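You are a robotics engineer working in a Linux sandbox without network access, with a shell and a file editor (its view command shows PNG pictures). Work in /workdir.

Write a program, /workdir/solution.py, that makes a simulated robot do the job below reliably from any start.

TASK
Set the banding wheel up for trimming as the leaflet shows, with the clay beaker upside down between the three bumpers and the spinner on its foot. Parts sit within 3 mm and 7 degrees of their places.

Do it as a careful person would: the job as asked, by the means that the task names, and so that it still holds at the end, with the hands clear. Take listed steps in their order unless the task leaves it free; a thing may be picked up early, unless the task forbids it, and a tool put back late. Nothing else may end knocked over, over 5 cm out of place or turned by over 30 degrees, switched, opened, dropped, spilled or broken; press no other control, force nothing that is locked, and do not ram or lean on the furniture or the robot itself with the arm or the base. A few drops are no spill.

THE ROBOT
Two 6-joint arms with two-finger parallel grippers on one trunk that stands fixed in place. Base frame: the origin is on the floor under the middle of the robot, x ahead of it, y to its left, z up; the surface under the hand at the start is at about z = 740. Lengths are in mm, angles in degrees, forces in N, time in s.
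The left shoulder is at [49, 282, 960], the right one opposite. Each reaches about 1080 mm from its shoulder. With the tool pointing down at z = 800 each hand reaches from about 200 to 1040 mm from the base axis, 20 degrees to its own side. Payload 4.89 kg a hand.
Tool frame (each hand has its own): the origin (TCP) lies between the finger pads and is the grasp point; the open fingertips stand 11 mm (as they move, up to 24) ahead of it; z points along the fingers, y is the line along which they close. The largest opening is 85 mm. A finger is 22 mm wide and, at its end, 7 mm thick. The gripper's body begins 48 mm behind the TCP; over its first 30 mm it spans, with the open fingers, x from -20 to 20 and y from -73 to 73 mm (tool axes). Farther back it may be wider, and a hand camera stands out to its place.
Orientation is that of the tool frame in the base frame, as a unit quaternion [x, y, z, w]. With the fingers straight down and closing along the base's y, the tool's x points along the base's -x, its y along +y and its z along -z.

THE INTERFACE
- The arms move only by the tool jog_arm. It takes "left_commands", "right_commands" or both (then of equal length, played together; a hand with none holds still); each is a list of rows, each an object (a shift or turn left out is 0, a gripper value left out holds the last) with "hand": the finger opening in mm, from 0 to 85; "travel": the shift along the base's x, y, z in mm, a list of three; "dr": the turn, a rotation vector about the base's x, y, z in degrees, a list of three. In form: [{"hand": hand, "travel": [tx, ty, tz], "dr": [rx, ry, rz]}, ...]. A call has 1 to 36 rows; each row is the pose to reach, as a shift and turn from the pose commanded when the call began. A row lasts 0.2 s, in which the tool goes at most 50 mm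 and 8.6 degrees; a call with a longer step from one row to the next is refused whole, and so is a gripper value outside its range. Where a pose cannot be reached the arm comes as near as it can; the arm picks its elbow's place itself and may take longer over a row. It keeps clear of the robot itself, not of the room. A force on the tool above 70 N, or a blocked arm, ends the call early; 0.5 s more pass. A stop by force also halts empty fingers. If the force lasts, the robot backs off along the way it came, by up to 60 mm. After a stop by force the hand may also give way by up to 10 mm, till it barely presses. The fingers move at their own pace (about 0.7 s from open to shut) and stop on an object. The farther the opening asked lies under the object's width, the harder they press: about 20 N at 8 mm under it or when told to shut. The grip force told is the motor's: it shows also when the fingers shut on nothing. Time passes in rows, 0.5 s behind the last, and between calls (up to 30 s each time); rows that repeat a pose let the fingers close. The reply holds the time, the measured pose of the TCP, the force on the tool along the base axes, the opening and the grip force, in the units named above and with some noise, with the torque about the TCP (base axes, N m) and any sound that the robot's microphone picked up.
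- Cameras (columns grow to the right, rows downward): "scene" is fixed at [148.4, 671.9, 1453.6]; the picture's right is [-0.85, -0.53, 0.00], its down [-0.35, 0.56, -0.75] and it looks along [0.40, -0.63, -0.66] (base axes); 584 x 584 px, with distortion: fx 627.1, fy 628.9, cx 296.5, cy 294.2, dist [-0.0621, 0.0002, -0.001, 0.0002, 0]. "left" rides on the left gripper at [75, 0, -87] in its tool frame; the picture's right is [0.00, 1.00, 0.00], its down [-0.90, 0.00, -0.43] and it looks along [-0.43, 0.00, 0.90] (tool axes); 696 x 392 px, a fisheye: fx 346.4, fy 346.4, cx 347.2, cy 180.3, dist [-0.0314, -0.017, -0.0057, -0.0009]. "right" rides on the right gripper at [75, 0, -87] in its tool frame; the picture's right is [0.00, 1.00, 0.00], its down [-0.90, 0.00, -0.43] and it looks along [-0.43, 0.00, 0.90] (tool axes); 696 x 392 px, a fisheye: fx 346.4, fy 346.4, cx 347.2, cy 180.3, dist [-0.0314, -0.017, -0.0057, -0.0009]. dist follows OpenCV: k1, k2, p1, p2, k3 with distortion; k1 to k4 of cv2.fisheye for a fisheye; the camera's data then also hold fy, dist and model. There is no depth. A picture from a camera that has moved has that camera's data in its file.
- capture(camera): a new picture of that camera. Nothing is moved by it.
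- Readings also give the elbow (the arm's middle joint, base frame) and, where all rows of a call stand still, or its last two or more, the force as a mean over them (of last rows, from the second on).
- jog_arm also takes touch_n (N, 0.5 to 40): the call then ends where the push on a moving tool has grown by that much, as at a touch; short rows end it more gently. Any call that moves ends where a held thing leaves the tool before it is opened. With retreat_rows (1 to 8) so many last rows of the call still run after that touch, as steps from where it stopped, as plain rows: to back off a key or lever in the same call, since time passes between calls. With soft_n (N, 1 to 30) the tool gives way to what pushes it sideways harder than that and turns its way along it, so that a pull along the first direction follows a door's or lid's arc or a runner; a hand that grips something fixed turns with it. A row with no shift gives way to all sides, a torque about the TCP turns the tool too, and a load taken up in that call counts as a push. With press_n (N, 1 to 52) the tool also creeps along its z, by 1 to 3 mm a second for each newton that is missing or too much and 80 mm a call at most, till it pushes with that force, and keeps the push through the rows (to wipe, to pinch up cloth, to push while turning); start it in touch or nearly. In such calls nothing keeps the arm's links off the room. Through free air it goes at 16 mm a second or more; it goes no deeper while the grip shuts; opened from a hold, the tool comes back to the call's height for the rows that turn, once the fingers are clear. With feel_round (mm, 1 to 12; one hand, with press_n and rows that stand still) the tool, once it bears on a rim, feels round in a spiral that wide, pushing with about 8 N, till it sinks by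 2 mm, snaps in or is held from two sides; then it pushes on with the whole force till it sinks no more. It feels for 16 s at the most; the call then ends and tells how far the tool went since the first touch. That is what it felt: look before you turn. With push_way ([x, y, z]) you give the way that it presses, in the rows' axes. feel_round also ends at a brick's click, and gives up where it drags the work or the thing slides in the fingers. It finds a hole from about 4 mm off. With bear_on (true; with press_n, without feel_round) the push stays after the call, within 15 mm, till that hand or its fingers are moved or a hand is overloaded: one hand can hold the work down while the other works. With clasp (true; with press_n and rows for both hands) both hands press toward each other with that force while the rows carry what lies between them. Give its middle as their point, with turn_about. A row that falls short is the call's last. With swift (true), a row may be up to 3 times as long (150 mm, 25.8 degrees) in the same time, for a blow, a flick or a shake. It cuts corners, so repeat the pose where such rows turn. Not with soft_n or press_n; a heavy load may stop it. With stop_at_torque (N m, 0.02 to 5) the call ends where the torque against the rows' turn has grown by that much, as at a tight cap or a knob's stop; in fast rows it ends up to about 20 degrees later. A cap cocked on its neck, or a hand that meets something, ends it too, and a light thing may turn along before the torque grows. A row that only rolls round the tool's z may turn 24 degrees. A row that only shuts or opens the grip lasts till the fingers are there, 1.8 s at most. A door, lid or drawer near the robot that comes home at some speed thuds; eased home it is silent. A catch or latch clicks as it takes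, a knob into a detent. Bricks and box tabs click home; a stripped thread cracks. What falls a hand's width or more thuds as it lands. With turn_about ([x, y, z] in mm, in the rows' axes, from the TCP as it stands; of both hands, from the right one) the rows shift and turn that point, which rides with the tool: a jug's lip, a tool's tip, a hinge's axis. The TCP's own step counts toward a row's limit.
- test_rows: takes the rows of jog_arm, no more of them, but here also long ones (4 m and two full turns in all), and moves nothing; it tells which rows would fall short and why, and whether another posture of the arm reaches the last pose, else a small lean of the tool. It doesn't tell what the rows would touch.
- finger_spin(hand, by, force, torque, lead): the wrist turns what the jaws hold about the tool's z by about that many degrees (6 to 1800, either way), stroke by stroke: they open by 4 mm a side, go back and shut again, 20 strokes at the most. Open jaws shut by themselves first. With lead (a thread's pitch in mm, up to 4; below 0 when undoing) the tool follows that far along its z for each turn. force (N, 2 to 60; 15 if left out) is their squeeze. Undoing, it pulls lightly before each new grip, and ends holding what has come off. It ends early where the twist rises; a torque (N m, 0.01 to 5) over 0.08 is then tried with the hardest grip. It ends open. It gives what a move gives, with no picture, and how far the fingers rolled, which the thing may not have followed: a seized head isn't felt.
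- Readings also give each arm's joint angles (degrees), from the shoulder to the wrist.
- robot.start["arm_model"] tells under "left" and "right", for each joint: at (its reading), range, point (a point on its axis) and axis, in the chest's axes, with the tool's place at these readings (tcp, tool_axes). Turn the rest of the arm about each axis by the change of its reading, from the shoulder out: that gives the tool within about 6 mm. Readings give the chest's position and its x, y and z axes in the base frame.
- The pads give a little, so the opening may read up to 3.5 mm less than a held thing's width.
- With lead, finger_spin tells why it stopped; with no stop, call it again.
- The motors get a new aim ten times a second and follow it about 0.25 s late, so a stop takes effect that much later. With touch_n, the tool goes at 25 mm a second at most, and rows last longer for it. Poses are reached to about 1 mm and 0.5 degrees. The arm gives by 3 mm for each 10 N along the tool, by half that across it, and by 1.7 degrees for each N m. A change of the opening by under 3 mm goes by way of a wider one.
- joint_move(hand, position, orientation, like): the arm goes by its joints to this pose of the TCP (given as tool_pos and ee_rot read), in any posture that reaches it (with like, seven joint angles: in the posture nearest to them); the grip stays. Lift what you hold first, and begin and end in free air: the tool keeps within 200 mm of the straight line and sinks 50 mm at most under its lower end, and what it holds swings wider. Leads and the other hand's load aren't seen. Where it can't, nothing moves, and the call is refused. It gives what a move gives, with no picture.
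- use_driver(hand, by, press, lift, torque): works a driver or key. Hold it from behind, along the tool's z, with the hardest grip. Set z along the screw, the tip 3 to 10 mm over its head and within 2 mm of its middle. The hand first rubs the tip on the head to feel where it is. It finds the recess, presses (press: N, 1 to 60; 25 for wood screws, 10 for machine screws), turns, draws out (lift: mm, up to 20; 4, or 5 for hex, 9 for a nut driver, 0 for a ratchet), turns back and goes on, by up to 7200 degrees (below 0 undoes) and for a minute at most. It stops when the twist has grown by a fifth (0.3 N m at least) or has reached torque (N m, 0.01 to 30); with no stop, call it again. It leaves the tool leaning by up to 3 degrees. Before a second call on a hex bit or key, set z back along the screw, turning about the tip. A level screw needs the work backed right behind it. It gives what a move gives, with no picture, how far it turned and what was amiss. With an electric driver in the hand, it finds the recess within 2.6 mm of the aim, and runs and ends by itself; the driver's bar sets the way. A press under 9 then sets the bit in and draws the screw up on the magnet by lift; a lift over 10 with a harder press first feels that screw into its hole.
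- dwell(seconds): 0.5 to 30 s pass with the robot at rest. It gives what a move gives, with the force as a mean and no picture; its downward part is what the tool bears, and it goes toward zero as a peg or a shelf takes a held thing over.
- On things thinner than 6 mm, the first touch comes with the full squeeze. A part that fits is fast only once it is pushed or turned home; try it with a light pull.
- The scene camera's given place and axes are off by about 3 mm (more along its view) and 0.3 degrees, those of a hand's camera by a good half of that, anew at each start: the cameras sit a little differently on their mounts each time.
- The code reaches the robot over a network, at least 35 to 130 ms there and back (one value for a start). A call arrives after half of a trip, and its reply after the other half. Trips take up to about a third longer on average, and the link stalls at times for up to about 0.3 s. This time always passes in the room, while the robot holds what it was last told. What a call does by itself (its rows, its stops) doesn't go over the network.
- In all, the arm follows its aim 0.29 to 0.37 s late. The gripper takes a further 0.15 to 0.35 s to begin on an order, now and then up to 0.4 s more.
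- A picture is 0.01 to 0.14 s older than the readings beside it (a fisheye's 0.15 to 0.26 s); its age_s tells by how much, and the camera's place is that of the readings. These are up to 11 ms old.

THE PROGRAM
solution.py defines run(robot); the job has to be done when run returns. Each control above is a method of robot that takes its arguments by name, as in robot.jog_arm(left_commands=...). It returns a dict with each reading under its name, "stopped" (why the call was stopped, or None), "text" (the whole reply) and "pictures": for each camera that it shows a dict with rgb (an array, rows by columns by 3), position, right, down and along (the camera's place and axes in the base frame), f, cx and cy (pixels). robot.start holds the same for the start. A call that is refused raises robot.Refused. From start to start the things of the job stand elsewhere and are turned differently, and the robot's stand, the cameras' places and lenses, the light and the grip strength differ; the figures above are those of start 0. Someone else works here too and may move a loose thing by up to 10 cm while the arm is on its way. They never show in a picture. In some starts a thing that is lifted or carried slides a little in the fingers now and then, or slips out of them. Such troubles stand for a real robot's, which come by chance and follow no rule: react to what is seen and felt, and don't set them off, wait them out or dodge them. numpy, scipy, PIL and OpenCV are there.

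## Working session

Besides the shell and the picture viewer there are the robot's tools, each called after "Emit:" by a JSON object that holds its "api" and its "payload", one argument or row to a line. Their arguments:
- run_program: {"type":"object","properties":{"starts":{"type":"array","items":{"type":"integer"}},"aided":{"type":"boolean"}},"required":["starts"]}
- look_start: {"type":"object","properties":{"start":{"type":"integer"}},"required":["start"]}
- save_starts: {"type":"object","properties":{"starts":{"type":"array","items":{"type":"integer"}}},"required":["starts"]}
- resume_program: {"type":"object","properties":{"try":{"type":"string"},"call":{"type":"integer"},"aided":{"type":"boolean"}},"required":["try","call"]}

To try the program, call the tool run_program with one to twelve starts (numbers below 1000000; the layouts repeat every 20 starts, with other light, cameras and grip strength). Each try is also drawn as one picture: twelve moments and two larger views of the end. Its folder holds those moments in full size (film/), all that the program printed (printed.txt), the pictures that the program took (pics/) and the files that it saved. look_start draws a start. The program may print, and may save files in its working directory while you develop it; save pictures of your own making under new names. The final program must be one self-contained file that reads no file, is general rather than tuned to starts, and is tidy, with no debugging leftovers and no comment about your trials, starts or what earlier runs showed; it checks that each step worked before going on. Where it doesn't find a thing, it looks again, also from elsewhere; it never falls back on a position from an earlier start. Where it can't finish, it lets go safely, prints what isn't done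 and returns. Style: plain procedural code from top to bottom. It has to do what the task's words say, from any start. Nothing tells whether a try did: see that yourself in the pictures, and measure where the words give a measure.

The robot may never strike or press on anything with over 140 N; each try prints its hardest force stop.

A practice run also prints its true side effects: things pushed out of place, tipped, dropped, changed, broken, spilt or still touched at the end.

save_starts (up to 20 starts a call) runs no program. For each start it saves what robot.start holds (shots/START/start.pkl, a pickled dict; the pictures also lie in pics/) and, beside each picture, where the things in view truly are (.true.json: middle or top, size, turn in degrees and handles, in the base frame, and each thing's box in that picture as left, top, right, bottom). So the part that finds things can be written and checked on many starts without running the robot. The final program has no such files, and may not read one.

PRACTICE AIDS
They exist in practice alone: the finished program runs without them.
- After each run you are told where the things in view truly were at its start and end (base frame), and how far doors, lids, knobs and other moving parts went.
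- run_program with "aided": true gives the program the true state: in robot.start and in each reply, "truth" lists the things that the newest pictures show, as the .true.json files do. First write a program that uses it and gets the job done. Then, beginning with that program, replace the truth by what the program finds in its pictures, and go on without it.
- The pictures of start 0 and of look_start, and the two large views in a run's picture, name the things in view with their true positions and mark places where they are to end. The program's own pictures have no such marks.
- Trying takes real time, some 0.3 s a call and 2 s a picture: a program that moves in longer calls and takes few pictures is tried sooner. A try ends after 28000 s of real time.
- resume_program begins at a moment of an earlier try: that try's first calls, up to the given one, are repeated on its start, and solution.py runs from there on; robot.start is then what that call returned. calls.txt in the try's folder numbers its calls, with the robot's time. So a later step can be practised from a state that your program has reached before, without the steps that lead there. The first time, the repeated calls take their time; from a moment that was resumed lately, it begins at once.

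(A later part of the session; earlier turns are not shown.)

```bash
cd /workdir && cat src/b_*.py
```

```text
# ---------------------------------------------------------------- pictures

def pixels(view, points):
    """Where points given in the camera's frame show in the fisheye picture."""
    off_axis = np.hypot(points[..., 0], points[..., 1]) + 1e-9
    angle = np.arctan2(off_axis, points[..., 2])
    radius = angle * np.polyval(view["lens"], np.minimum(angle, 1.3) ** 2)
    return view["centre"] + view["focal"] * points[..., :2] * (radius / off_axis)[..., None]


def project(view, points):
    return pixels(view, apply(inverse(view["camera"]), points))


def sample(image, uv):
    """Values of an image at pixel positions of any shape."""
    flat = uv.reshape(-1, 2).astype(np.float32)
    count = len(flat)
    flat = np.pad(flat, ((0, -count % 1024 + 1024), (0, 0))).reshape(-1, 1024, 2)
    values = cv2.remap(image, flat, None, cv2.INTER_LINEAR)
    return values.reshape((-1,) + image.shape[2:])[:count].reshape(uv.shape[:-1] + image.shape[2:])


def make_view(picture, tool, gap, mount, white=None):
    """A picture with its camera's pose and a mask of what the gripper leaves clear.

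    Its light is linear and relative to white, the table's colour; without that, it is measured.
    """
    view = {"camera": tool @ mount, "tool": tool,
            "centre": np.array([picture["cx"], picture["cy"]]),
            "focal": np.array([picture["f"], picture["fy"]]),
            "lens": list(picture["dist"])[::-1] + [1.0]}
    rgb = picture["rgb"].astype(np.float32)
    rows, cols = np.indices(rgb.shape[:2])
    clear = (np.hypot(cols - picture["cx"], rows - picture["cy"]) < 0.985 * picture["f"]).astype(np.uint8)
    clear[:3], clear[-3:] = 0, 0
    for faces in gripper_blocks(gap):
        corners = np.array([(side * x, y, z) for z, x, a, b in faces for side in (-1, 1) for y in (a, b)])
        uv = project(view, apply(tool, (corners[:, None] + corners).reshape(-1, 3) / 2))
        cv2.fillConvexPoly(clear, cv2.convexHull(np.round(uv).astype(np.int32)), 0)
    view["clear"] = cv2.erode(clear, np.ones((5, 5), np.uint8)).astype(np.float32)
    if white is None:
        uv = project(view, table_grid(TABLE)[40:320:3, 130:-130:3])
        colours = sample(rgb, uv)[sample(view["clear"], uv) > 0.99]
        colours = colours[colours.max(1) < max(245, np.percentile(colours.max(1), 20) + 1)]
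        balance = np.median(colours / (colours[:, 1:2] + 1), 0)
        white = (balance * np.median(colours[:, 1])).astype(np.float32)
    glare = np.clip((rgb.max(2, keepdims=True) - 242) / 10, 0, 1) * (rgb.min(2, keepdims=True) > 190)
    view["white"], view["glare"] = white, glare[..., 0]
    view["light"] = cv2.GaussianBlur(((rgb + 4) / (white + 4)) ** 2, (0, 0), 0.7)
    return view


def likeness(light, name):
    """How well (0 to 1) these colours suit the thing."""
    red, green, blue = np.moveaxis(np.log(light + 1e-4) / 2, -1, 0)
    misfit = 0
    tints = (red - green, blue - green, (red + green + blue) / 3)
    for tint, (low, high), slack in zip(tints, COLOUR[name], (0.04, 0.06, 0.2)):
        misfit = misfit + ((tint - np.clip(tint, low, high)) / slack) ** 2
    return np.exp(-misfit)


# ---------------------------------------------------------------- edges of a part

def arc(radius, z, angles, centre=(0, 0)):
    """Points of a level circle with their tangents."""
    cos, sin = np.cos(angles), np.sin(angles)
    return np.stack([centre[0] + radius * cos, centre[1] + radius * sin, np.full_like(cos, z),
                     -sin, cos, np.zeros_like(cos)], -1)


def circle(count):
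    return np.linspace(0, 2 * np.pi, count, endpoint=False)


def edge_lines(name, eye, spacing):
    """Points and tangents of the edges that face an eye, all in the part's frame."""
    outline = np.array(PROFILE[name], float)
    steps = np.diff(outline, axis=0)
    normals = steps[:, ::-1] * (1, -1)
    eye_radius, eye_angle = np.hypot(eye[0], eye[1]) + 1e-9, np.arctan2(eye[1], eye[0])
    lines = []
    for i, (r, z) in enumerate(outline[:-1]):
        before, after, crease = normals[i - 1], normals[i], i in CREASES.get(name, [])
        if r > 0 and (crease or before[0] * after[1] > before[1] * after[0]):
            angles = circle(int(np.clip(6.3 * r / spacing, 16, 120)))
            sight = np.stack([eye_radius * np.cos(angles) - r, np.full_like(angles, eye[2] - z)], -1)
            facing = (sight @ before > 0).astype(int) + (sight @ after > 0)
            lines.append(arc(r, z, eye_angle + angles[(facing == 1) | ((facing == 2) & crease)]))
        cosine = (r - after[1] * (eye[2] - z) / after[0]) / eye_radius if after[0] > 0 else 1
        if abs(cosine) < 1:
            length = np.hypot(*steps[i]) * np.sqrt(1 - cosine ** 2) * eye_radius / np.linalg.norm(eye)
            count = max(1, int(length / spacing))
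            along = outline[i] + steps[i] * ((np.arange(count) + 0.5) / count)[:, None]
            for side in (-1, 1):
                out = heading(np.degrees(eye_angle + side * np.arccos(cosine)))
                tangent = (steps[i, 0] * out + steps[i, 1] * UP) / np.hypot(*steps[i])
                lines.append(np.hstack([along[:, :1] * out + along[:, 1:] * UP, np.tile(tangent, (count, 1))]))
    for third in THIRDS:
        for distance, angle, radius in HOLES.get(name, []):
            lines.append(arc(radius, HEIGHT[name], circle(20), distance * heading(angle + third)))
        for radius, half in WINDOWS.get(name, []):
            lines.append(arc(radius, HEIGHT[name], np.radians(third + 60 + np.linspace(-half, half, 14))))
    return np.vstack(lines)


def unhidden(points, eye, pose, others):
    """Which points (in the frame of the part at pose, as is the eye) none of the other parts hides."""
    sight = (eye - points) / np.linalg.norm(eye - points, axis=1, keepdims=True)
    rays = points[:, None] + sight[:, None] * np.arange(1.0, 110.0, 1.5)[:, None]
    keep = np.ones(len(points), bool)
    for other, other_pose in others:
        keep &= depth_in(other, apply(inverse(other_pose) @ pose, rays)).max(1) < 0.4
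    return keep


def finger_lines():
    """Points and tangents of the edges of the wide open fingers, in the tool frame."""
    lines = []
    for start, end, count in FINGER_EDGES:
        for side in ((1, 1, 1), (1, -1, 1)):
            points = np.linspace(start, end, count) * side
            tangent = (points[-1] - points[0]) / np.linalg.norm(points[-1] - points[0])
            lines.append(np.hstack([points, np.tile(tangent, (count, 1))]))
    return np.vstack(lines)


def visible_edges(view, name, pose, others=()):
    """The edges of a part that a picture shows, with those of the small parts seated round on it."""
    if name == "fingers":
        return finger_lines()
    eye = apply(inverse(pose), view["camera"][:3, 3])
    spacing = 2 * np.linalg.norm(eye) / view["focal"][0]
    lines, solids = [edge_lines(name, eye, spacing)], [(name, pose)]
    for other, other_pose in others:
        if other in SLENDER + ("bumper",) and SEATS[other][0] == name:
            foot = apply(inverse(pose), other_pose[:3, 3])
            if np.hypot(np.hypot(*foot[:2]) - SEATS[other][1], foot[2] - SEATS[other][3]) < 6:
                seat = min(seats_on_base(other), key=lambda seat: flat_distance(seat, foot))
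                lines.append(edge_lines(other, eye - seat, spacing) + (*seat, 0, 0, 0))
                other_pose = pose @ pose_at(seat)
        solids.append((other, other_pose))
    lines = np.vstack(lines)
    return lines[unhidden(lines[:, :3], eye, pose, solids)]


def in_picture(view, pose, lines):
    """Pixels and normals of edge points, for one pose or a stack of them."""
    uv = project(view, apply(pose, lines[:, :3]))
    along = project(view, apply(pose, lines[:, :3] + 0.1 * lines[:, 3:])) - uv
    return uv, along[..., ::-1] * (1, -1) / (np.linalg.norm(along, axis=-1, keepdims=True) + 1e-9)


def contrast(view, uv, normals):
    """The step in light across these pixels: as it is, and measured against the brightness there."""
    a, b = sample(view["light"], uv + 0.8 * normals), sample(view["light"], uv - 0.8 * normals)
    step = np.linalg.norm(a - b, axis=-1)
    return step, step / (2 * ((a + b).mean(-1) / 2 + 0.02) ** 0.75)


def nearest_edges(view, uv, normals, reach):
    """Offsets along the normals to the best edge within reach pixels, and how far to trust each."""
    offsets = np.arange(-reach - 1, reach + 1.01, 0.5)
    line = uv[:, None] + normals[:, None] * offsets[:, None]
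    step, strength = contrast(view, line, normals[:, None])
    peak = (step[:, 1:-1] >= step[:, :-2]) & (step[:, 1:-1] > step[:, 2:])
    merit = peak * (strength / (strength + 0.15) * np.exp(-0.5 * (offsets / reach) ** 2))[:, 1:-1]
    rows, best = np.arange(len(uv)), merit.argmax(1) + 1
    low, top, high = step[rows, best - 1], step[rows, best], step[rows, best + 1]
    offset = offsets[best] + 0.25 * np.clip((high - low) / (2 * top - low - high + 1e-9), -1, 1)
    trust = np.clip((strength[rows, best] - 0.025) / 0.06, 0, 1) * peak.any(1)
    return offset, trust * (sample(view["clear"], line[rows, best]) > 0.99)


def fit_edges(views, name, poses, spread, others=(), reaches=(4, 3, 2, 1.5, 1.5)):
    """Find the numbers x for which the part's edges lie on those of the pictures.

    poses(x, view) gives the poses of the part and of the camera; spread is how far each
    number may be expected to lie from 0.  Returns x and the share of edges that are met.
    """
    spread = np.array(spread, float)
    x = np.zeros(len(spread))
    for reach in reaches:
        slopes, misses, trusts = [], [], []
        for view in views:
            pose, camera = poses(x, view)
            lines = visible_edges(dict(view, camera=camera), name, pose, others)
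            uv, normals = in_picture(dict(view, camera=camera), pose, lines)
            keep = sample(view["clear"], uv) > 0.99
            if keep.sum() < 6:
                continue
            points, uv, normals = lines[keep, :3], uv[keep], normals[keep]
            offset, trust = nearest_edges(view, uv, normals, reach)
            columns = []
            for nudge in 0.01 * np.eye(len(x)):
                pose, camera = poses(x + nudge, view)
                columns.append(((pixels(view, apply(inverse(camera) @ pose, points)) - uv) * normals).sum(1) / 0.01)
            slopes.append(np.stack(columns, 1))
            misses.append(offset)
            trusts.append(trust)
        if not slopes:
            return x, 0.0
        slope, miss, trust = np.vstack(slopes), np.concatenate(misses), np.concatenate(trusts)
        change = np.zeros(len(x))
        for scale in (reach / 2, reach / 3, reach / 3):
            weight = trust / (1 + ((miss - slope @ change) / scale) ** 2)
            change = np.linalg.solve(slope.T @ (slope * weight[:, None]) + np.diag(spread ** -2),
                                     slope.T @ (weight * miss) - x / spread ** 2)
        x = x + change
    return x, float((trust * (np.abs(miss - slope @ change) < 0.9)).sum() / (len(miss) + 4))


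def fit_pose(views, name, pose, spread, others=(), axes=np.eye(3), reaches=(4, 3, 2, 1.5, 1.5)):
    """Refine a pose; spread tells how free it is to shift along and to turn about each axis.

    Returns the pose and how well (0 to 1) edges and colour bear it out.
    """
    free = np.array(spread) > 0
    pivot = middle(name, pose)

    def poses(x, view):
        twist = np.zeros(6)
        twist[free] = x
        return pose_at(pivot + axes @ twist[:3], axes @ twist[3:]) @ shifted(pose, -pivot), view["camera"]

    x, share = fit_edges(views, name, poses, np.array(spread)[free], others, reaches)
    fitted = poses(x, views[0])[0]
    return fitted, share * float(colour_match(views, name, fitted[None], others)[0])


def fit_mount(views, mount):
    """The camera's true pose on the gripper, from where the open fingers show; and the share of edges met."""
    views = [dict(view, clear=np.ones_like(view["clear"])) for view in views]
    spread = np.array([1.4, 1.4, 3, 0.18, 0.18, 0.18]) / np.sqrt(len(views))
    x, share = fit_edges(views, "fingers", lambda x, view: (np.eye(4), mount @ pose_at(x[:3], x[3:])),
                         spread, reaches=(12, 8, 5, 3, 2, 1.5))
    return mount @ pose_at(x[:3], x[3:]), share


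def colour_match(views, name, poses, others=()):
    """For each of a stack of near poses, how well (0 to 1) the part's body has its colour; some may glint."""
    body = np.vstack([arc(r, z, circle(12))[:, :3] for r, z in BODY[name]])
    pose = poses[len(poses) // 2]
    total, count = np.ones(len(poses)), 1.0
    for view in views:
        points = body[unhidden(body, apply(inverse(pose), view["camera"][:3, 3]), pose, others)]
        uv = project(view, apply(poses, points))
        clear = sample(view["clear"], uv)
        total = total + (clear * likeness(sample(view["light"], uv), name)).sum(1)
        count = count + clear.sum(1)
    return np.minimum(1, 1.3 * total / count)


def best_of(views, name, poses, others=()):
    """Of a stack of near poses, the one whose edges and colour stand out most, and by how much."""
    total, count = 0, 8.0
    for view in views:
        lines = visible_edges(view, name, poses[len(poses) // 2], others)
        uv, normals = in_picture(view, poses, lines[::1 + len(lines) // 200])
        clear = sample(view["clear"], uv)
        strength = contrast(view, uv, normals)[1]
        total = total + (clear * strength / (strength + 0.15)).sum(1)
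        count = count + clear.sum(1)
    scores = total / count * colour_match(views, name, poses, others)
    return poses[scores.argmax()], float(scores.max())


def slid(pose, reach, step, axes=np.eye(3)[:2]):
    """A stack of the pose shifted over a square grid."""
    offsets = step * np.arange(-round(reach / step), round(reach / step) + 1)
    poses = np.tile(pose, (len(offsets) ** 2, 1, 1))
    poses[:, :3, 3] += np.stack(np.meshgrid(offsets, offsets), -1).reshape(-1, 2) @ axes
    return poses


def spun(pose, angles):
    """A stack of the pose turned about its own axis."""
    return np.array([pose @ pose_at((0, 0, 0), (0, 0, angle)) for angle in angles])
```

```bash
cd /workdir && cat src/c_*.py src/d_*.py
```

```text
# ---------------------------------------------------------------- finding the parts

COUNT = {"stand": 1, "pan": 1, "head": 1, "bat": 1, "beaker": 1, "spinner": 1, "bumper": 3,
         "pin": 3, "post": 3, "bearing": 1}
# The ring (radius, height) by which a part is known from above.
RIM = {"stand": (65, 10), "pan": (99, 56.6), "bearing": (16, 12), "head": (75, 32), "bat": (78, 10),
       "bumper": (14, 15), "beaker": (22.5, 66), "spinner": (15.5, 14)}
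LIKELY, FOUND, SURE = 0.3, 0.42, 0.62
FLOORS = {"pan": 3, "head": 32, "bat": 10}
# The tilts at which a part may come to rest: first the usual ones, then those after a fall.
TILTS = {"stand": [(0,)], "pan": [(0,), (6, 14)], "head": [(0,), (6, 14)], "bat": [(0,), (6, 14)],
         "pin": [(0,), (90,), (60, 120)], "post": [(0,), (90,), (70, 110)], "beaker": [(0,), (90,)],
         "bearing": [(0,), (25, 50, 90)], "bumper": [(0,), (25, 50, 90)], "spinner": [(0,), (25, 50, 90)]}
PEG = 9
BOARD_TOP = TABLE + HEIGHT["board"]
BOARD_SIZE, LEAFLET_SIZE = (200, 80), (430, 200)
BAT_REST = TABLE + 18
MAP_CELL = 2.0
MAP_X, MAP_Y = np.arange(180, 1100, MAP_CELL), np.arange(-760, 760, MAP_CELL)


def table_grid(z):
    return np.stack(np.broadcast_arrays(MAP_X[:, None], MAP_Y, float(z)), -1)


def on_map(image, points):
    """Values of a map of the table under these points."""
    row = np.clip(np.round((points[..., 0] - MAP_X[0]) / MAP_CELL), 0, len(MAP_X) - 1).astype(int)
    col = np.clip(np.round((points[..., 1] - MAP_Y[0]) / MAP_CELL), 0, len(MAP_Y) - 1).astype(int)
    return image[row, col]


def laid_flat(view, z):
    """The picture laid on the level plane at z: (window of the map, light, how well it is seen, pixels)."""
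    eye = view["camera"][:3, 3]
    reach = 1.2 * (eye[2] - z)
    window = np.ix_(np.abs(MAP_X - eye[0]) < reach, np.abs(MAP_Y - eye[1]) < reach)
    points = table_grid(z)[window]
    uv = project(view, points)
    steepness = (eye[2] - z) / np.linalg.norm(points - eye, axis=-1)
    weight = (sample(view["clear"], uv) > 0.99) * np.clip((steepness - 0.64) / 0.16, 0, 1)
    return window, sample(view["light"], uv), weight.astype(np.float32), uv


def edge_field(light):
    """Strength (0 to 1) and doubled direction of the edges in a picture, as complex numbers."""
    tone = light ** 0.3
    field = ((cv2.Sobel(tone, cv2.CV_32F, 1, 0) + 1j * cv2.Sobel(tone, cv2.CV_32F, 0, 1)) ** 2).sum(-1)
    return field / (np.abs(field) + 0.12)


def ring_kernel(inner, outer):
    """A soft ring on the map that sums to 1, and the doubled direction from its middle."""
    cells = np.arange(-int(outer / MAP_CELL) - 1, int(outer / MAP_CELL) + 2)
    offset = cells + 1j * cells[:, None]
    radius = MAP_CELL * np.abs(offset)
    ring = np.clip(1 - np.abs(radius - np.clip(radius, inner, outer)) / MAP_CELL, 0, 1)
    return ring / ring.sum(), np.exp(2j * np.angle(offset))


def spread_over(image, kernel):
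    return cv2.filter2D(image.astype(np.float32), -1, kernel.astype(np.float32), borderType=cv2.BORDER_CONSTANT)


def hint_map(views, name, z):
    """How much each place looks like the part in all pictures, with its rim or its body at height z."""
    colour, shape, weights = np.zeros((3, len(MAP_X), len(MAP_Y)), np.float32)
    for view in views:
        window, light, weight, _ = laid_flat(view, z)
        like = likeness(light, name) * weight
        if name in SLENDER:
            core, around = ring_kernel(0, 3)[0], ring_kernel(14, 18)[0]
            shape[window] += weight - spread_over(like, around)
            weights[window] += spread_over(weight, core)
        else:
            radius = RIM[name][0]
            core, (rim, direction) = ring_kernel(0.6 * radius, 0.8 * radius)[0], ring_kernel(radius, radius)
            field = edge_field(light) * weight
            shape[window] += spread_over(field.real, rim * direction.real) + spread_over(field.imag, rim * direction.imag)
            weights[window] += spread_over(weight, rim)
        colour[window] += spread_over(like, core)
    weights += 0.2
    return colour / weights * (0.1 + shape / weights)


def near(mask, distance):
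    """The cells of the map within this distance of the marked ones."""
    return MAP_CELL * ndimage.distance_transform_edt(~mask) <= distance if mask.any() else mask


def disc(centre, radius):
    return np.hypot(MAP_X[:, None] - centre[0], MAP_Y - centre[1]) < radius


def wide_parts(mask, radius):
    """What is left of a map where a disc of this radius fits in."""
    return near(~near(~mask, radius), radius)


def outside_rectangle(x, y, angle, size):
    along, across = heading(angle), heading(angle + 90)
    return np.maximum(np.abs(x * along[0] + y * along[1]) - size[0] / 2,
                      np.abs(x * across[0] + y * across[1]) - size[1] / 2)


def best_rectangle(evidence, size):
    """The rectangle of this size in front of the robot whose border stands out most on a map."""
    half = int(np.hypot(*size) / 2 / MAP_CELL) + 10
    cells = MAP_CELL * np.arange(-half, half + 1)
    in_front = (MAP_X[:, None] > 300) & (np.abs(MAP_Y) < 500)
    tried = []
    for angle in range(0, 180, 2):
        outside = outside_rectangle(cells[:, None], cells, angle, size)
        scores = spread_over(evidence, (np.abs(outside) < 14) * -np.sign(outside)) * in_front
        tried.append((scores.max(), angle, *np.unravel_index(scores.argmax(), scores.shape)))
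    _, angle, row, col = max(tried)
    return outside_rectangle(MAP_X[:, None] - MAP_X[row], MAP_Y - MAP_Y[col], angle, size) < 0


def map_table(views, large):
    """Maps of the bare table, of the parts board and of tall things, given the large parts."""
    bare, busy, seen, wood, seen_high = np.zeros((5, len(MAP_X), len(MAP_Y)), np.float32)
    for view in views:
        window, light, weight, uv = laid_flat(view, TABLE)
        plain = (likeness(light, "table") + sample(view["glare"], uv) > 0.5) & (np.abs(edge_field(light)) < 0.3)
        plain = ndimage.binary_opening(plain, np.ones((7, 7)))
        bare[window] += weight * plain
        busy[window] += weight * ~plain
        seen[window] += weight
        window, light, weight, _ = laid_flat(view, BOARD_TOP)
        wood[window] += weight * likeness(light, "wood")
        seen_high[window] += weight
    covered = ~free_of(large)
    board = best_rectangle(wood / (seen_high + 0.02) * ~covered, BOARD_SIZE)
    leaflet = best_rectangle(busy / (seen + 0.02) * ~covered * ~board, LEAFLET_SIZE)
    bare = (bare > 0) & ~leaflet
    labels, _ = ndimage.label(wide_parts(bare, 11))
    floor = bare & near(labels == 1 + np.bincount(labels.ravel())[1:].argmax(), 8)
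    tall = leaflet | wide_parts(~floor & ~leaflet & ~near(board, 14) & ~near(covered, 26), 24)
    maps = {"bare": floor, "board": board, "tall": tall}
    for key in ("board", "tall"):
        maps["from " + key] = MAP_CELL * (ndimage.distance_transform_edt(~maps[key]) - ndimage.distance_transform_edt(maps[key]))
    return maps


def resting_poses(name, level, tilt):
    """The ways in which a part may rest on a surface at this tilt, with its middle over the origin."""
    if tilt == 0:
        return [upright((0, 0), level - PEG * (name in SLENDER and level == BOARD_TOP))]
    poses = [pose_at((0, 0, 0), tilt * heading(angle)) for angle in np.arange(0, 360, 22.5)]
    return [shifted(pose, (0, 0, level - lowest(name, pose)) - middle(name, pose) * (1, 1, 0)) for pose in poses]


def lowest(name, pose):
    """Height of a part's lowest point."""
    outline = np.array(PROFILE[name])
    return pose[2, 3] + (outline[:, 1] * pose[2, 2] - outline[:, 0] * np.hypot(pose[0, 2], pose[1, 2])).min()


def board_round(name, pose):
    """The piece of the parts board that hides the peg of a part standing in it."""
    sunk = name in SLENDER and tilt_of(pose) < 10 and abs(pose[2, 3] + PEG - BOARD_TOP) < 2
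    return [("board", upright(pose[:3, 3], TABLE))] if sunk else []


def settle(views, name, pose, reach, others=()):
    """Fit a part that rests near this pose."""
    others = [*others, *board_round(name, pose)]
    pose = best_of(views, name, slid(pose, reach, max(1.0, reach / 8)), others)[0]
    if name in HOLES:
        pose = best_of(views, name, spun(pose, np.arange(-60, 60, 1.5)), others)[0]
    lean = 8 if abs(wrap(tilt_of(pose), 90)) > 1 else 0
    spin = 8 if name in HOLES or tilt_of(pose) > 1 else 0
    return fit_pose(views, name, pose, (3, 3, lean / 4, lean, lean, spin), others)


def shows(view, name, place):
    """The share of a part's outline that would be in clear view if it stood here."""
    points = arc(RADIUS[name], 0, circle(16))[:, :3] + place
    ahead = apply(inverse(view["camera"]), points)[:, 2] > 0
    return float((sample(view["clear"], project(view, points)) * ahead).mean())


def locate(views, name, place, levels, others=()):
    """The pose in which the part best explains the pictures near this place, and how well it does."""
    views = [view for view in views if shows(view, name, place) > 0.4]
    views = sorted(views, key=lambda view: np.linalg.norm(view["camera"][:3, 3] - place))[:4]
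    best, best_score = None, 0.0
    for rank, tilts in enumerate(TILTS[name] if views else []):
        poses = [shifted(pose, place * (1, 1, 0)) for level in levels for tilt in tilts
                 for pose in resting_poses(name, level, tilt)]
        reach = 12 if RADIUS[name] > 20 else 8
        tried = [best_of(views, name, slid(pose, reach, 2), [*others, *board_round(name, pose)]) for pose in poses]
        for pose, _ in sorted(tried, key=lambda entry: -entry[1])[:3]:
            pose, score = settle(views, name, pose, 2, others)
            if score - 0.05 * rank > best_score:
                best, best_score = pose, score - 0.05 * rank
        if best_score > 0.8:
            break
    return best, best_score


def usual_levels(name):
    if name == "bat":
        return [BAT_REST, TABLE]
    return [TABLE, BOARD_TOP] if name in SLENDER + SQUAT else [TABLE]


def find_parts(views, name, wanted, levels, allowed, others=()):
    """Up to so many poses of this kind of part in the allowed area of the map, the surest first."""
    rises = (7, 18) if name in SLENDER else (RIM[name][1],)
    heights = sorted({level + rise for level in levels for rise in rises})
    maps = np.array([hint_map(views, name, z) for z in heights])
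    hints = maps.max(0) * allowed
    found = []
    for _ in range(wanted + 4):
        row, col = np.unravel_index(hints.argmax(), hints.shape)
        if hints[row, col] < 0.01 or sum(score > SURE for _, score in found) >= wanted:
            break
        place = np.array([MAP_X[row], MAP_Y[col], heights[maps[:, row, col].argmax()]])
        hints[disc(place, max(14, RADIUS[name]))] = 0
        pose, score = locate(views, name, place, levels, others)
        if score > LIKELY and on_map(allowed, middle(name, pose)):
            found = sorted([*found, (pose, score)], key=lambda entry: -entry[1])
            found = [entry for i, entry in enumerate(found) if all(
                flat_distance(middle(name, entry[0]), middle(name, better)) > 15 for better, _ in found[:i])]
    return found


def free_of(parts):
    """The area of the map on which none of these parts stands."""
    area = np.ones((len(MAP_X), len(MAP_Y)), bool)
    for part in parts:
        area &= ~disc(middle(part["name"], part["pose"]), RADIUS[part["name"]] + 5)
    return area


def take_stock(views):
    """All parts that these pictures show, and the maps of the table."""
    parts, maps, allowed = [], None, True
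    for name, wanted in COUNT.items():
        if maps is None and name in SQUAT + SLENDER:
            maps = map_table(views, parts)
            allowed = ~maps["tall"] & near(~maps["bare"], 4)
        for pose, score in find_parts(views, name, wanted, usual_levels(name), allowed & free_of(parts))[:wanted]:
            parts.append({"name": name, "pose": pose, "score": score})
    # The table goes on under all parts but the bat, which has a rest.  Beyond the parts, it may end anywhere.
    taken = ~free_of(parts) | maps["board"]
    fixed = ~free_of([part for part in parts if part["name"] == "bat"]) | maps["board"] | maps["tall"]
    maps["bare"] = (maps["bare"] | near(taken, 25)) & ~fixed
    maps["bare"] &= np.outer(*[ndimage.binary_fill_holes(taken.any(axis)) for axis in (1, 0)])
    return parts, maps
# ---------------------------------------------------------------- moving and looking

SHOULDER = {"left": np.array([49.0, 282.0, 960.0]), "right": np.array([49.0, -282.0, 960.0])}
SIDE = {"left": 1, "right": -1}
DOWN = pose_at((0, 0, 0), (0, 180, 0))
WIDE_OPEN = 85
LOOKOUT = TABLE + 310


def tool_at(position, yaw=0.0, pitch=0.0):
    """A tool pose; with a pitch the fingers lean toward the yaw's heading, away from the camera."""
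    return pose_at(position, (0, 0, yaw)) @ pose_at((0, 0, 0), (0, -pitch, 0)) @ DOWN


def tool_of(job, hand):
    pose = pose_at(job["state"][hand + "_tool_pos"])
    pose[:3, :3] = Rotation.from_quat(job["state"][hand + "_ee_rot"]).as_matrix()
    return pose


def gap_of(job, hand):
    return job["state"][hand + "_finger_gap"]


def bearing_of(hand, point):
    """The direction in which a point lies from the shoulder."""
    return np.degrees(np.arctan2(point[1] - SHOULDER[hand][1], point[0] - SHOULDER[hand][0]))


def roll_of(hand, tool):
    """How far the wrist is rolled from its middle in this pose."""
    wrist = apply(tool, (0, 0, -242))
    return wrap(np.degrees(np.arctan2(-tool[0, 1], tool[1, 1])) - bearing_of(hand, wrist))


def between(hand, start, goal, step):
    """Poses from one to another in steps that a row allows, rolling the wrist the way that it can go."""
    yaws = [roll_of(hand, pose) + bearing_of(hand, apply(pose, (0, 0, -242))) for pose in (start, goal)]
    first, last = [Rotation.from_euler("z", -yaw, degrees=True) * Rotation.from_matrix(pose[:3, :3])
                   for yaw, pose in zip(yaws, (start, goal))]
    lean, shift = (last * first.inv()).as_rotvec(degrees=True), goal[:3, 3] - start[:3, 3]
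    count = int(max(np.linalg.norm(shift) / step, np.hypot(np.linalg.norm(lean), yaws[1] - yaws[0]) / 7.5)) + 1
    return [pose_at(start[:3, 3] + t * shift, (0, 0, yaws[0] + t * (yaws[1] - yaws[0]))) @
            pose_at((0, 0, 0), t * lean) @ pose_at((0, 0, 0), first.as_rotvec(degrees=True))
            for t in np.arange(1, count + 1) / count]


def rows_to(start, poses):
    return [{"travel": (pose[:3, 3] - start[:3, 3]).tolist(),
             "dr": Rotation.from_matrix(pose[:3, :3] @ start[:3, :3].T).as_rotvec(degrees=True).tolist()}
            for pose in poses]


def move(job, hand, goals, opening=None, step=42, rest=2, touch=None):
    """Take the tool through these poses.  With touch (N) it stops at a push; returns whether it did."""
    path = [tool_of(job, hand)]
    for goal in goals:
        path += between(hand, path[-1], goal, step)
    path = path[1:]
    while path:
        count = len(path) if len(path) <= 22 else 18
        poses, path = path[:count], path[count:]
        rows = rows_to(tool_of(job, hand), poses + poses[-1:] * (2 if path else rest))
        if opening is not None:
            rows = [dict(row, hand=opening) for row in rows]
        options = {"touch_n": touch} if touch else {}
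        job["state"] = job["robot"].jog_arm(**{hand + "_commands": rows}, **options)
        check_hold(job, hand)
        if job["state"]["stopped"] and touch:
            return True
        miss = tool_of(job, hand) - poses[-1]
        if job["state"]["stopped"] or np.linalg.norm(miss[:3, 3]) > 20 or np.abs(miss[:3, :3]).max() > 0.1:
            raise RuntimeError(f"the {hand} hand did not get where it was sent: {job['state']['stopped']}")
    return False


def check_hold(job, hand):
    hold = job["hold"]
    if hold and hold["hand"] == hand and gap_of(job, hand) < hold["gap"] - 3:
        part = hold["part"]
        part["pose"], part["score"], job["hold"] = tool_of(job, hand) @ hold["pose"], 0.0, None
        raise RuntimeError(f"the {part['name']} slipped out of the fingers")


def set_fingers(job, hand, opening):
    job["state"] = job["robot"].jog_arm(**{hand + "_commands": [{"hand": opening}] * 3})


def in_reach(job, hand, goal):
    start = tool_of(job, hand)
    reply = job["robot"].test_rows(**{hand + "_commands": rows_to(start, between(hand, start, goal, 400))})
    return "fall short" not in reply["text"]


def snapshot(job, hand):
    return job["robot"].capture(camera=hand)["pictures"][hand], tool_of(job, hand), gap_of(job, hand)


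def look(job, hand):
    return make_view(*snapshot(job, hand), job["mount"][hand], job["white"][hand])


# ---------------------------------------------------------------- keeping clear of things

def gripper_points(opening):
    """Points on the gripper, its wrist and its camera, in the tool frame."""
    points = []
    for first, last in gripper_blocks(opening) + [[(-62, 32, -28, 28), (-120, 32, -28, 28)]]:
        for z, x, a, b in np.linspace(first, last, 5):
            points += [(px, py, z) for px in np.linspace(-x, x, 4) for py in np.linspace(a, b, 2 + int(abs(b - a) / 12))]
    points = np.array(points)
    points[-5 * 4 * 6:, 0] += 70
    return np.vstack([points] + [arc(45, z, circle(16))[:, :3] for z in (-85, -130, -180)])


def wrist_points(hand, tool):
    """Points on the underside of the arm's wrist."""
    wrist = apply(tool, (0, 0, -242))
    across = heading(bearing_of(hand, wrist) + 90)
    inward = np.cross(across, tool[:3, 2])
    joint = wrist + 100 * inward / np.linalg.norm(inward)
    return np.vstack([arc(50, centre[2] - 55, circle(12), centre)[:, :3] for centre in (wrist, joint, joint - 127 * across)])


def room_from_tall(job, points):
    """Tall things are known by their foot; the leaflet leans back from it."""
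    return on_map(job["maps"]["from tall"], points) + 0.25 * (points[:, 2] - TABLE) + 100 * (points[:, 2] > TABLE + 300)


def clearance(job, hand, tool, opening, parts):
    """How much room (20 at most) the hand has as it comes down to this pose among these parts."""
    points = np.vstack([apply(tool, gripper_points(opening)), wrist_points(hand, tool)])
    room = min(20, room_from_tall(job, points).min(), 10 * (points[:, 2].min() - TABLE))
    low = points[points[:, 2] < BOARD_TOP + 0.5]
    if len(low):
        room = min(room, on_map(job["maps"]["from board"], low).min())
    points = np.vstack([points + lift * UP for lift in (0, 20, 40, 60)])
    for part in parts:
        close = points[np.linalg.norm(points - middle(part["name"], part["pose"]), axis=1) < RADIUS[part["name"]] + 50]
        if len(close):
            room = min(room, -depth_in(part["name"], apply(inverse(part["pose"]), close)).max())
    return room


def awkwardness(job, hand, tool, opening, parts):
    """The cost of a tool pose: little room, a far rolled or leaning wrist, a long reach."""
    roll, reach = abs(roll_of(hand, tool)), flat_distance(apply(tool, (0, 0, -242)), SHOULDER[hand])
    lean = 180 - tilt_of(tool)
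    if roll > 160 or lean > 62 or not 230 < reach < 935:
        return np.inf
    room = clearance(job, hand, tool, opening, parts)
    if room < 0:
        return np.inf
    return max(0, 15 - room) + 4 * max(0, 3 - room) + 0.03 * roll + 0.4 * lean + 0.1 * max(0, reach - 840)


def raised(job, hand, tool, opening, parts):
    """A tool pose, lifted as far as it takes to have room all round."""
    for lift in range(0, 120, 10):
        if clearance(job, hand, shifted(tool, lift * UP), opening, parts) > 12:
            break
    return shifted(tool, lift * UP)


def travel(job, hand, goal, opening=None):
    """Go to a pose over the top of everything on the way, with the other hand out of the way."""
    if job["hand"] != hand:
        park(job)
        job["hand"] = hand
    start, hold = tool_of(job, hand), job["hold"]
    body = gripper_points(WIDE_OPEN if opening == WIDE_OPEN else gap_of(job, hand))
    if hold:
        name = hold["part"]["name"]
        body = np.vstack([body] + [apply(hold["pose"], arc(r, z, circle(16))[:, :3]) for r, z in PROFILE[name]])
    routes = []
    for back in (0, 60, 120):
        corners = [shifted(pose, (-back * (pose[0, 3] > 600), 0, 0)) for pose in (start, goal)]
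        poses = [start] + between(hand, start, corners[0], 15) + between(hand, *corners, 15) + between(hand, corners[1], goal, 15)
        swept = np.array([apply(pose, body) - pose[2, 3] * UP for pose in poses]).reshape(-1, 3)
        height = TABLE + HEIGHT["stand"] + 10 - swept[:, 2].min()
        for part in job["parts"]:
            centre = middle(part["name"], part["pose"])
            over = np.hypot(*(swept - centre).T[:2]) < RADIUS[part["name"]] + 35
            if over.any() and not (hold and part is hold["part"]):
                height = max(height, 2 * centre[2] - lowest(part["name"], part["pose"]) + 14 - swept[over, 2].min())
        height = max(height, min(start[2, 3], goal[2, 3]))
        routes.append((min(10, room_from_tall(job, swept + height * UP).min()) - 0.02 * back, height, corners, back))
    _, height, corners, back = max(routes, key=lambda route: route[0])
    poses = [start, *corners, goal] if back else [start, goal]
    goals = [shifted(pose, max(0, height - pose[2, 3]) * UP) for pose in poses]
    if opening is not None and start[2, 3] < height - 20:
        move(job, hand, goals[:1], rest=0)
        goals = goals[1:]
    move(job, hand, goals, opening, step=32 if hold else 45)
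    if np.linalg.norm((tool_of(job, hand) - goal)[:3, 3]) > 2 and move(job, hand, [goal], step=10, touch=10):
        raise RuntimeError(f"the {hand} hand met something on its way down")


def park(job):
    """Bring the hand that worked last up and out to its own side."""
    hand = job["hand"]
    if hand:
        travel(job, hand, tool_at((430, 520 * SIDE[hand], LOOKOUT)), None if job["hold"] else WIDE_OPEN)
        job["hand"] = None
```

```bash
cd /workdir && cat src/e_*.py
```

```text
# ---------------------------------------------------------------- keeping track of the parts

# Parts that are out of sight once another is on.
COVERS = {"bearing": "head", "head": "bat", "pin": "bat", "post": "bumper"}
# Two grids from which the whole table shows: (distances to the hand's own side, distances ahead).
SWEEPS = [((135, 400), (380, 590, 790)), ((50, 280), (330, 520, 740))]


def but(job, part):
    return [other for other in job["parts"] if other is not part]


def stage(part):
    return STAGES.index(part["name"])


def wheel(job):
    """The parts that are in their seats, from the stand up."""
    return sorted((part for part in job["parts"] if part["done"]), key=stage)


def screens(job, part):
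    """The parts near this one that may hide some of it."""
    centre = middle(part["name"], part["pose"])
    return [(other["name"], other["pose"]) for other in but(job, part) if other["score"] > 0 and
            flat_distance(centre, other["pose"][:3, 3]) < RADIUS[part["name"]] + RADIUS[other["name"]] + 50]


def sweep(job, number):
    """Pictures of the whole table, from a grid of places; the first sweep also calibrates the cameras."""
    (columns, rows), views = SWEEPS[number], []
    for hand in sorted(SIDE, key=lambda hand: hand != job["hand"]):
        shots = []
        for y, xs in zip(columns, (rows, rows[::-1])):
            for x in xs:
                goal = tool_at((x, y * SIDE[hand] - 45, LOOKOUT))
                if job["maps"]:
                    travel(job, hand, goal, WIDE_OPEN)
                else:
                    move(job, hand, [goal], WIDE_OPEN, step=48)
                shots.append(snapshot(job, hand))
        move(job, hand, [tool_at((430, 520 * SIDE[hand], LOOKOUT))], step=48, rest=0)
        job["hand"] = None
        if hand not in job["white"]:
            calibrate(job, hand, shots)
        views += [make_view(*shot, job["mount"][hand]) for shot in shots]
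    return views


def calibrate(job, hand, shots):
    picture = job["robot"].start["pictures"][hand]
    camera = np.eye(4)
    camera[:3] = np.array([picture[key] for key in ("right", "down", "along", "position")]).T
    given = inverse(tool_of({"state": job["robot"].start}, hand)) @ camera
    views = [make_view(*shot, given) for shot in shots]
    job["mount"][hand], share = fit_mount(views, given)
    job["white"][hand] = np.median([view["white"] for view in views], 0)
    if share < 0.5:
        raise RuntimeError(f"the {hand} camera does not show its fingers where they should be")


def survey(job):
    """Find the parts and map the table, with a second sweep from other places if some are missing."""
    move(job, "left", [tool_at((430, 520, LOOKOUT))], WIDE_OPEN, step=48, rest=0)
    job["hand"] = "right"
    views = sweep(job, 0)
    job["parts"], job["maps"] = stock = take_stock(views)
    if len(job["parts"]) < sum(COUNT.values()):
        fresh = sweep(job, 1)
        job["parts"], job["maps"] = max(take_stock(fresh), take_stock(views + fresh), stock, key=lambda stock: len(stock[0]))
    for name, wanted in COUNT.items():
        missing = wanted - sum(part["name"] == name for part in job["parts"])
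        job["parts"] += [{"name": name, "pose": upright((600, 0), TABLE), "score": 0.0} for _ in range(missing)]
    for part in job["parts"]:
        part["done"] = part["name"] == "stand"


def hand_for(job, point):
    return min(SIDE, key=lambda hand: flat_distance(point, SHOULDER[hand]) - 60 * (hand == job["hand"]))


def look_at(job, hand, point, height, yaws):
    """Pictures of a place from this high above it, one for each roll of the wrist."""
    views = []
    for yaw in yaws:
        way = heading(bearing_of(hand, point) + yaw)
        position = point + (75 - 0.33 * height) * way + (height - 87) * UP
        excess = max(0, flat_distance(position, SHOULDER[hand]) - 850, 50 - on_map(job["maps"]["from tall"], position))
        position = position - min(excess, 120) * heading(bearing_of(hand, point))
        goal = raised(job, hand, tool_at(position, bearing_of(hand, point) + yaw), WIDE_OPEN, job["parts"])
        travel(job, hand, goal, WIDE_OPEN)
        views.append(look(job, hand))
    return views


def note(job, part, pose, score):
    """Take down a part's pose; the whole wheel moves with its pan, and all that turns with the head or the bat."""
    name = part["name"]
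    if part["done"] and (name in HOLES or name == "pan" and flat_distance(pose[:3, 3], part["pose"][:3, 3]) > 3):
        turn = wrap(yaw_of(pose) - yaw_of(part["pose"]), 120) if name in HOLES else 0
        change = pose_at(pose[:3, 3], (0, 0, turn)) @ pose_at(-part["pose"][:3, 3])
        for other in wheel(job)[3 if name in HOLES else 0:]:
            other["pose"] = change @ other["pose"]
    part["pose"], part["score"] = pose, score


def spot(job, part, views, area):
    """Look for a part in an area of these pictures, on the table or on the wheel; returns whether it is there."""
    name, known = part["name"], [other for other in but(job, part) if other["score"] > 0]
    area = area & ~job["maps"]["tall"]
    if part["done"]:
        found = find_parts(views, name, 1, [part["pose"][2, 3]], area)
    else:
        low = [other for other in known if name not in BULKY or RADIUS[other["name"]] > 20]
        found = find_parts(views, name, 1, usual_levels(name), area & free_of(low))
        floors = [other for other in wheel(job) if other["name"] in FLOORS]
        if floors and not any(score > SURE for _, score in found):
            top = floors[-1]
            area = area & ~free_of([top]) & ~near(~free_of([other for other in wheel(job) if other["name"] == name]), 6)
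            if area.any():
                found += find_parts(views, name, 1, [top["pose"][2, 3] + FLOORS[top["name"]]], area,
                                    [(other["name"], other["pose"]) for other in wheel(job)])
    found = [entry for entry in found if entry[1] > FOUND]
    if found:
        note(job, part, *max(found, key=lambda entry: entry[1]))
    return bool(found)


def inspect(job, part):
    """Make sure how a part rests, from close by and from two sides; returns whether it is there."""
    centre = middle(part["name"], part["pose"])
    views = look_at(job, hand_for(job, centre), centre, 190 + RADIUS[part["name"]], (-45, 45))
    part["score"] = 0.0
    return spot(job, part, views, disc(centre, 35))


def search(job, part):
    """Find a part anew: round its last place, round the wheel, then on the whole table; returns whether it did."""
    area = free_of([])
    for where in (middle(part["name"], part["pose"]), wheel(job)[0]["pose"][:3, 3], 0, 1):
        if isinstance(where, int):
            views, reach = sweep(job, where), True
        else:
            centre = np.array([*np.clip(where[:2], (300, -550), (900, 550)), TABLE])
            views, reach = look_at(job, hand_for(job, centre), centre, 340, (-60, 0, 60)), disc(centre, 210)
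        for _ in range(2):
            if not spot(job, part, views, area & reach):
                break
            area &= ~disc(middle(part["name"], part["pose"]), 10)
            if inspect(job, part):
                return True
    return False


def confirm(job, part, views, reach):
    """Bring a part's pose up to date from pictures; returns whether it is still about where it was."""
    pose, score = settle(views, part["name"], part["pose"], reach, screens(job, part))
    if score > FOUND:
        note(job, part, pose, score)
    return score > FOUND


def review(job, hand):
    """Look the wheel over from two sides; returns whether it stands as it was left."""
    built = wheel(job)
    names, base = [part["name"] for part in built], built[:2][-1]
    views = look_at(job, hand, base["pose"][:3, 3] + 70 * UP, 220, (-45, 45))
    if not confirm(job, base, views, 6):
        base["score"] = 0.0
        return False
    for part in built[2:]:
        if COVERS.get(part["name"]) not in names and not confirm(job, part, views, 3):
            part["done"], part["score"] = False, 0.0
    job["reviewed"] = True
    return len(wheel(job)) == len(built)
```

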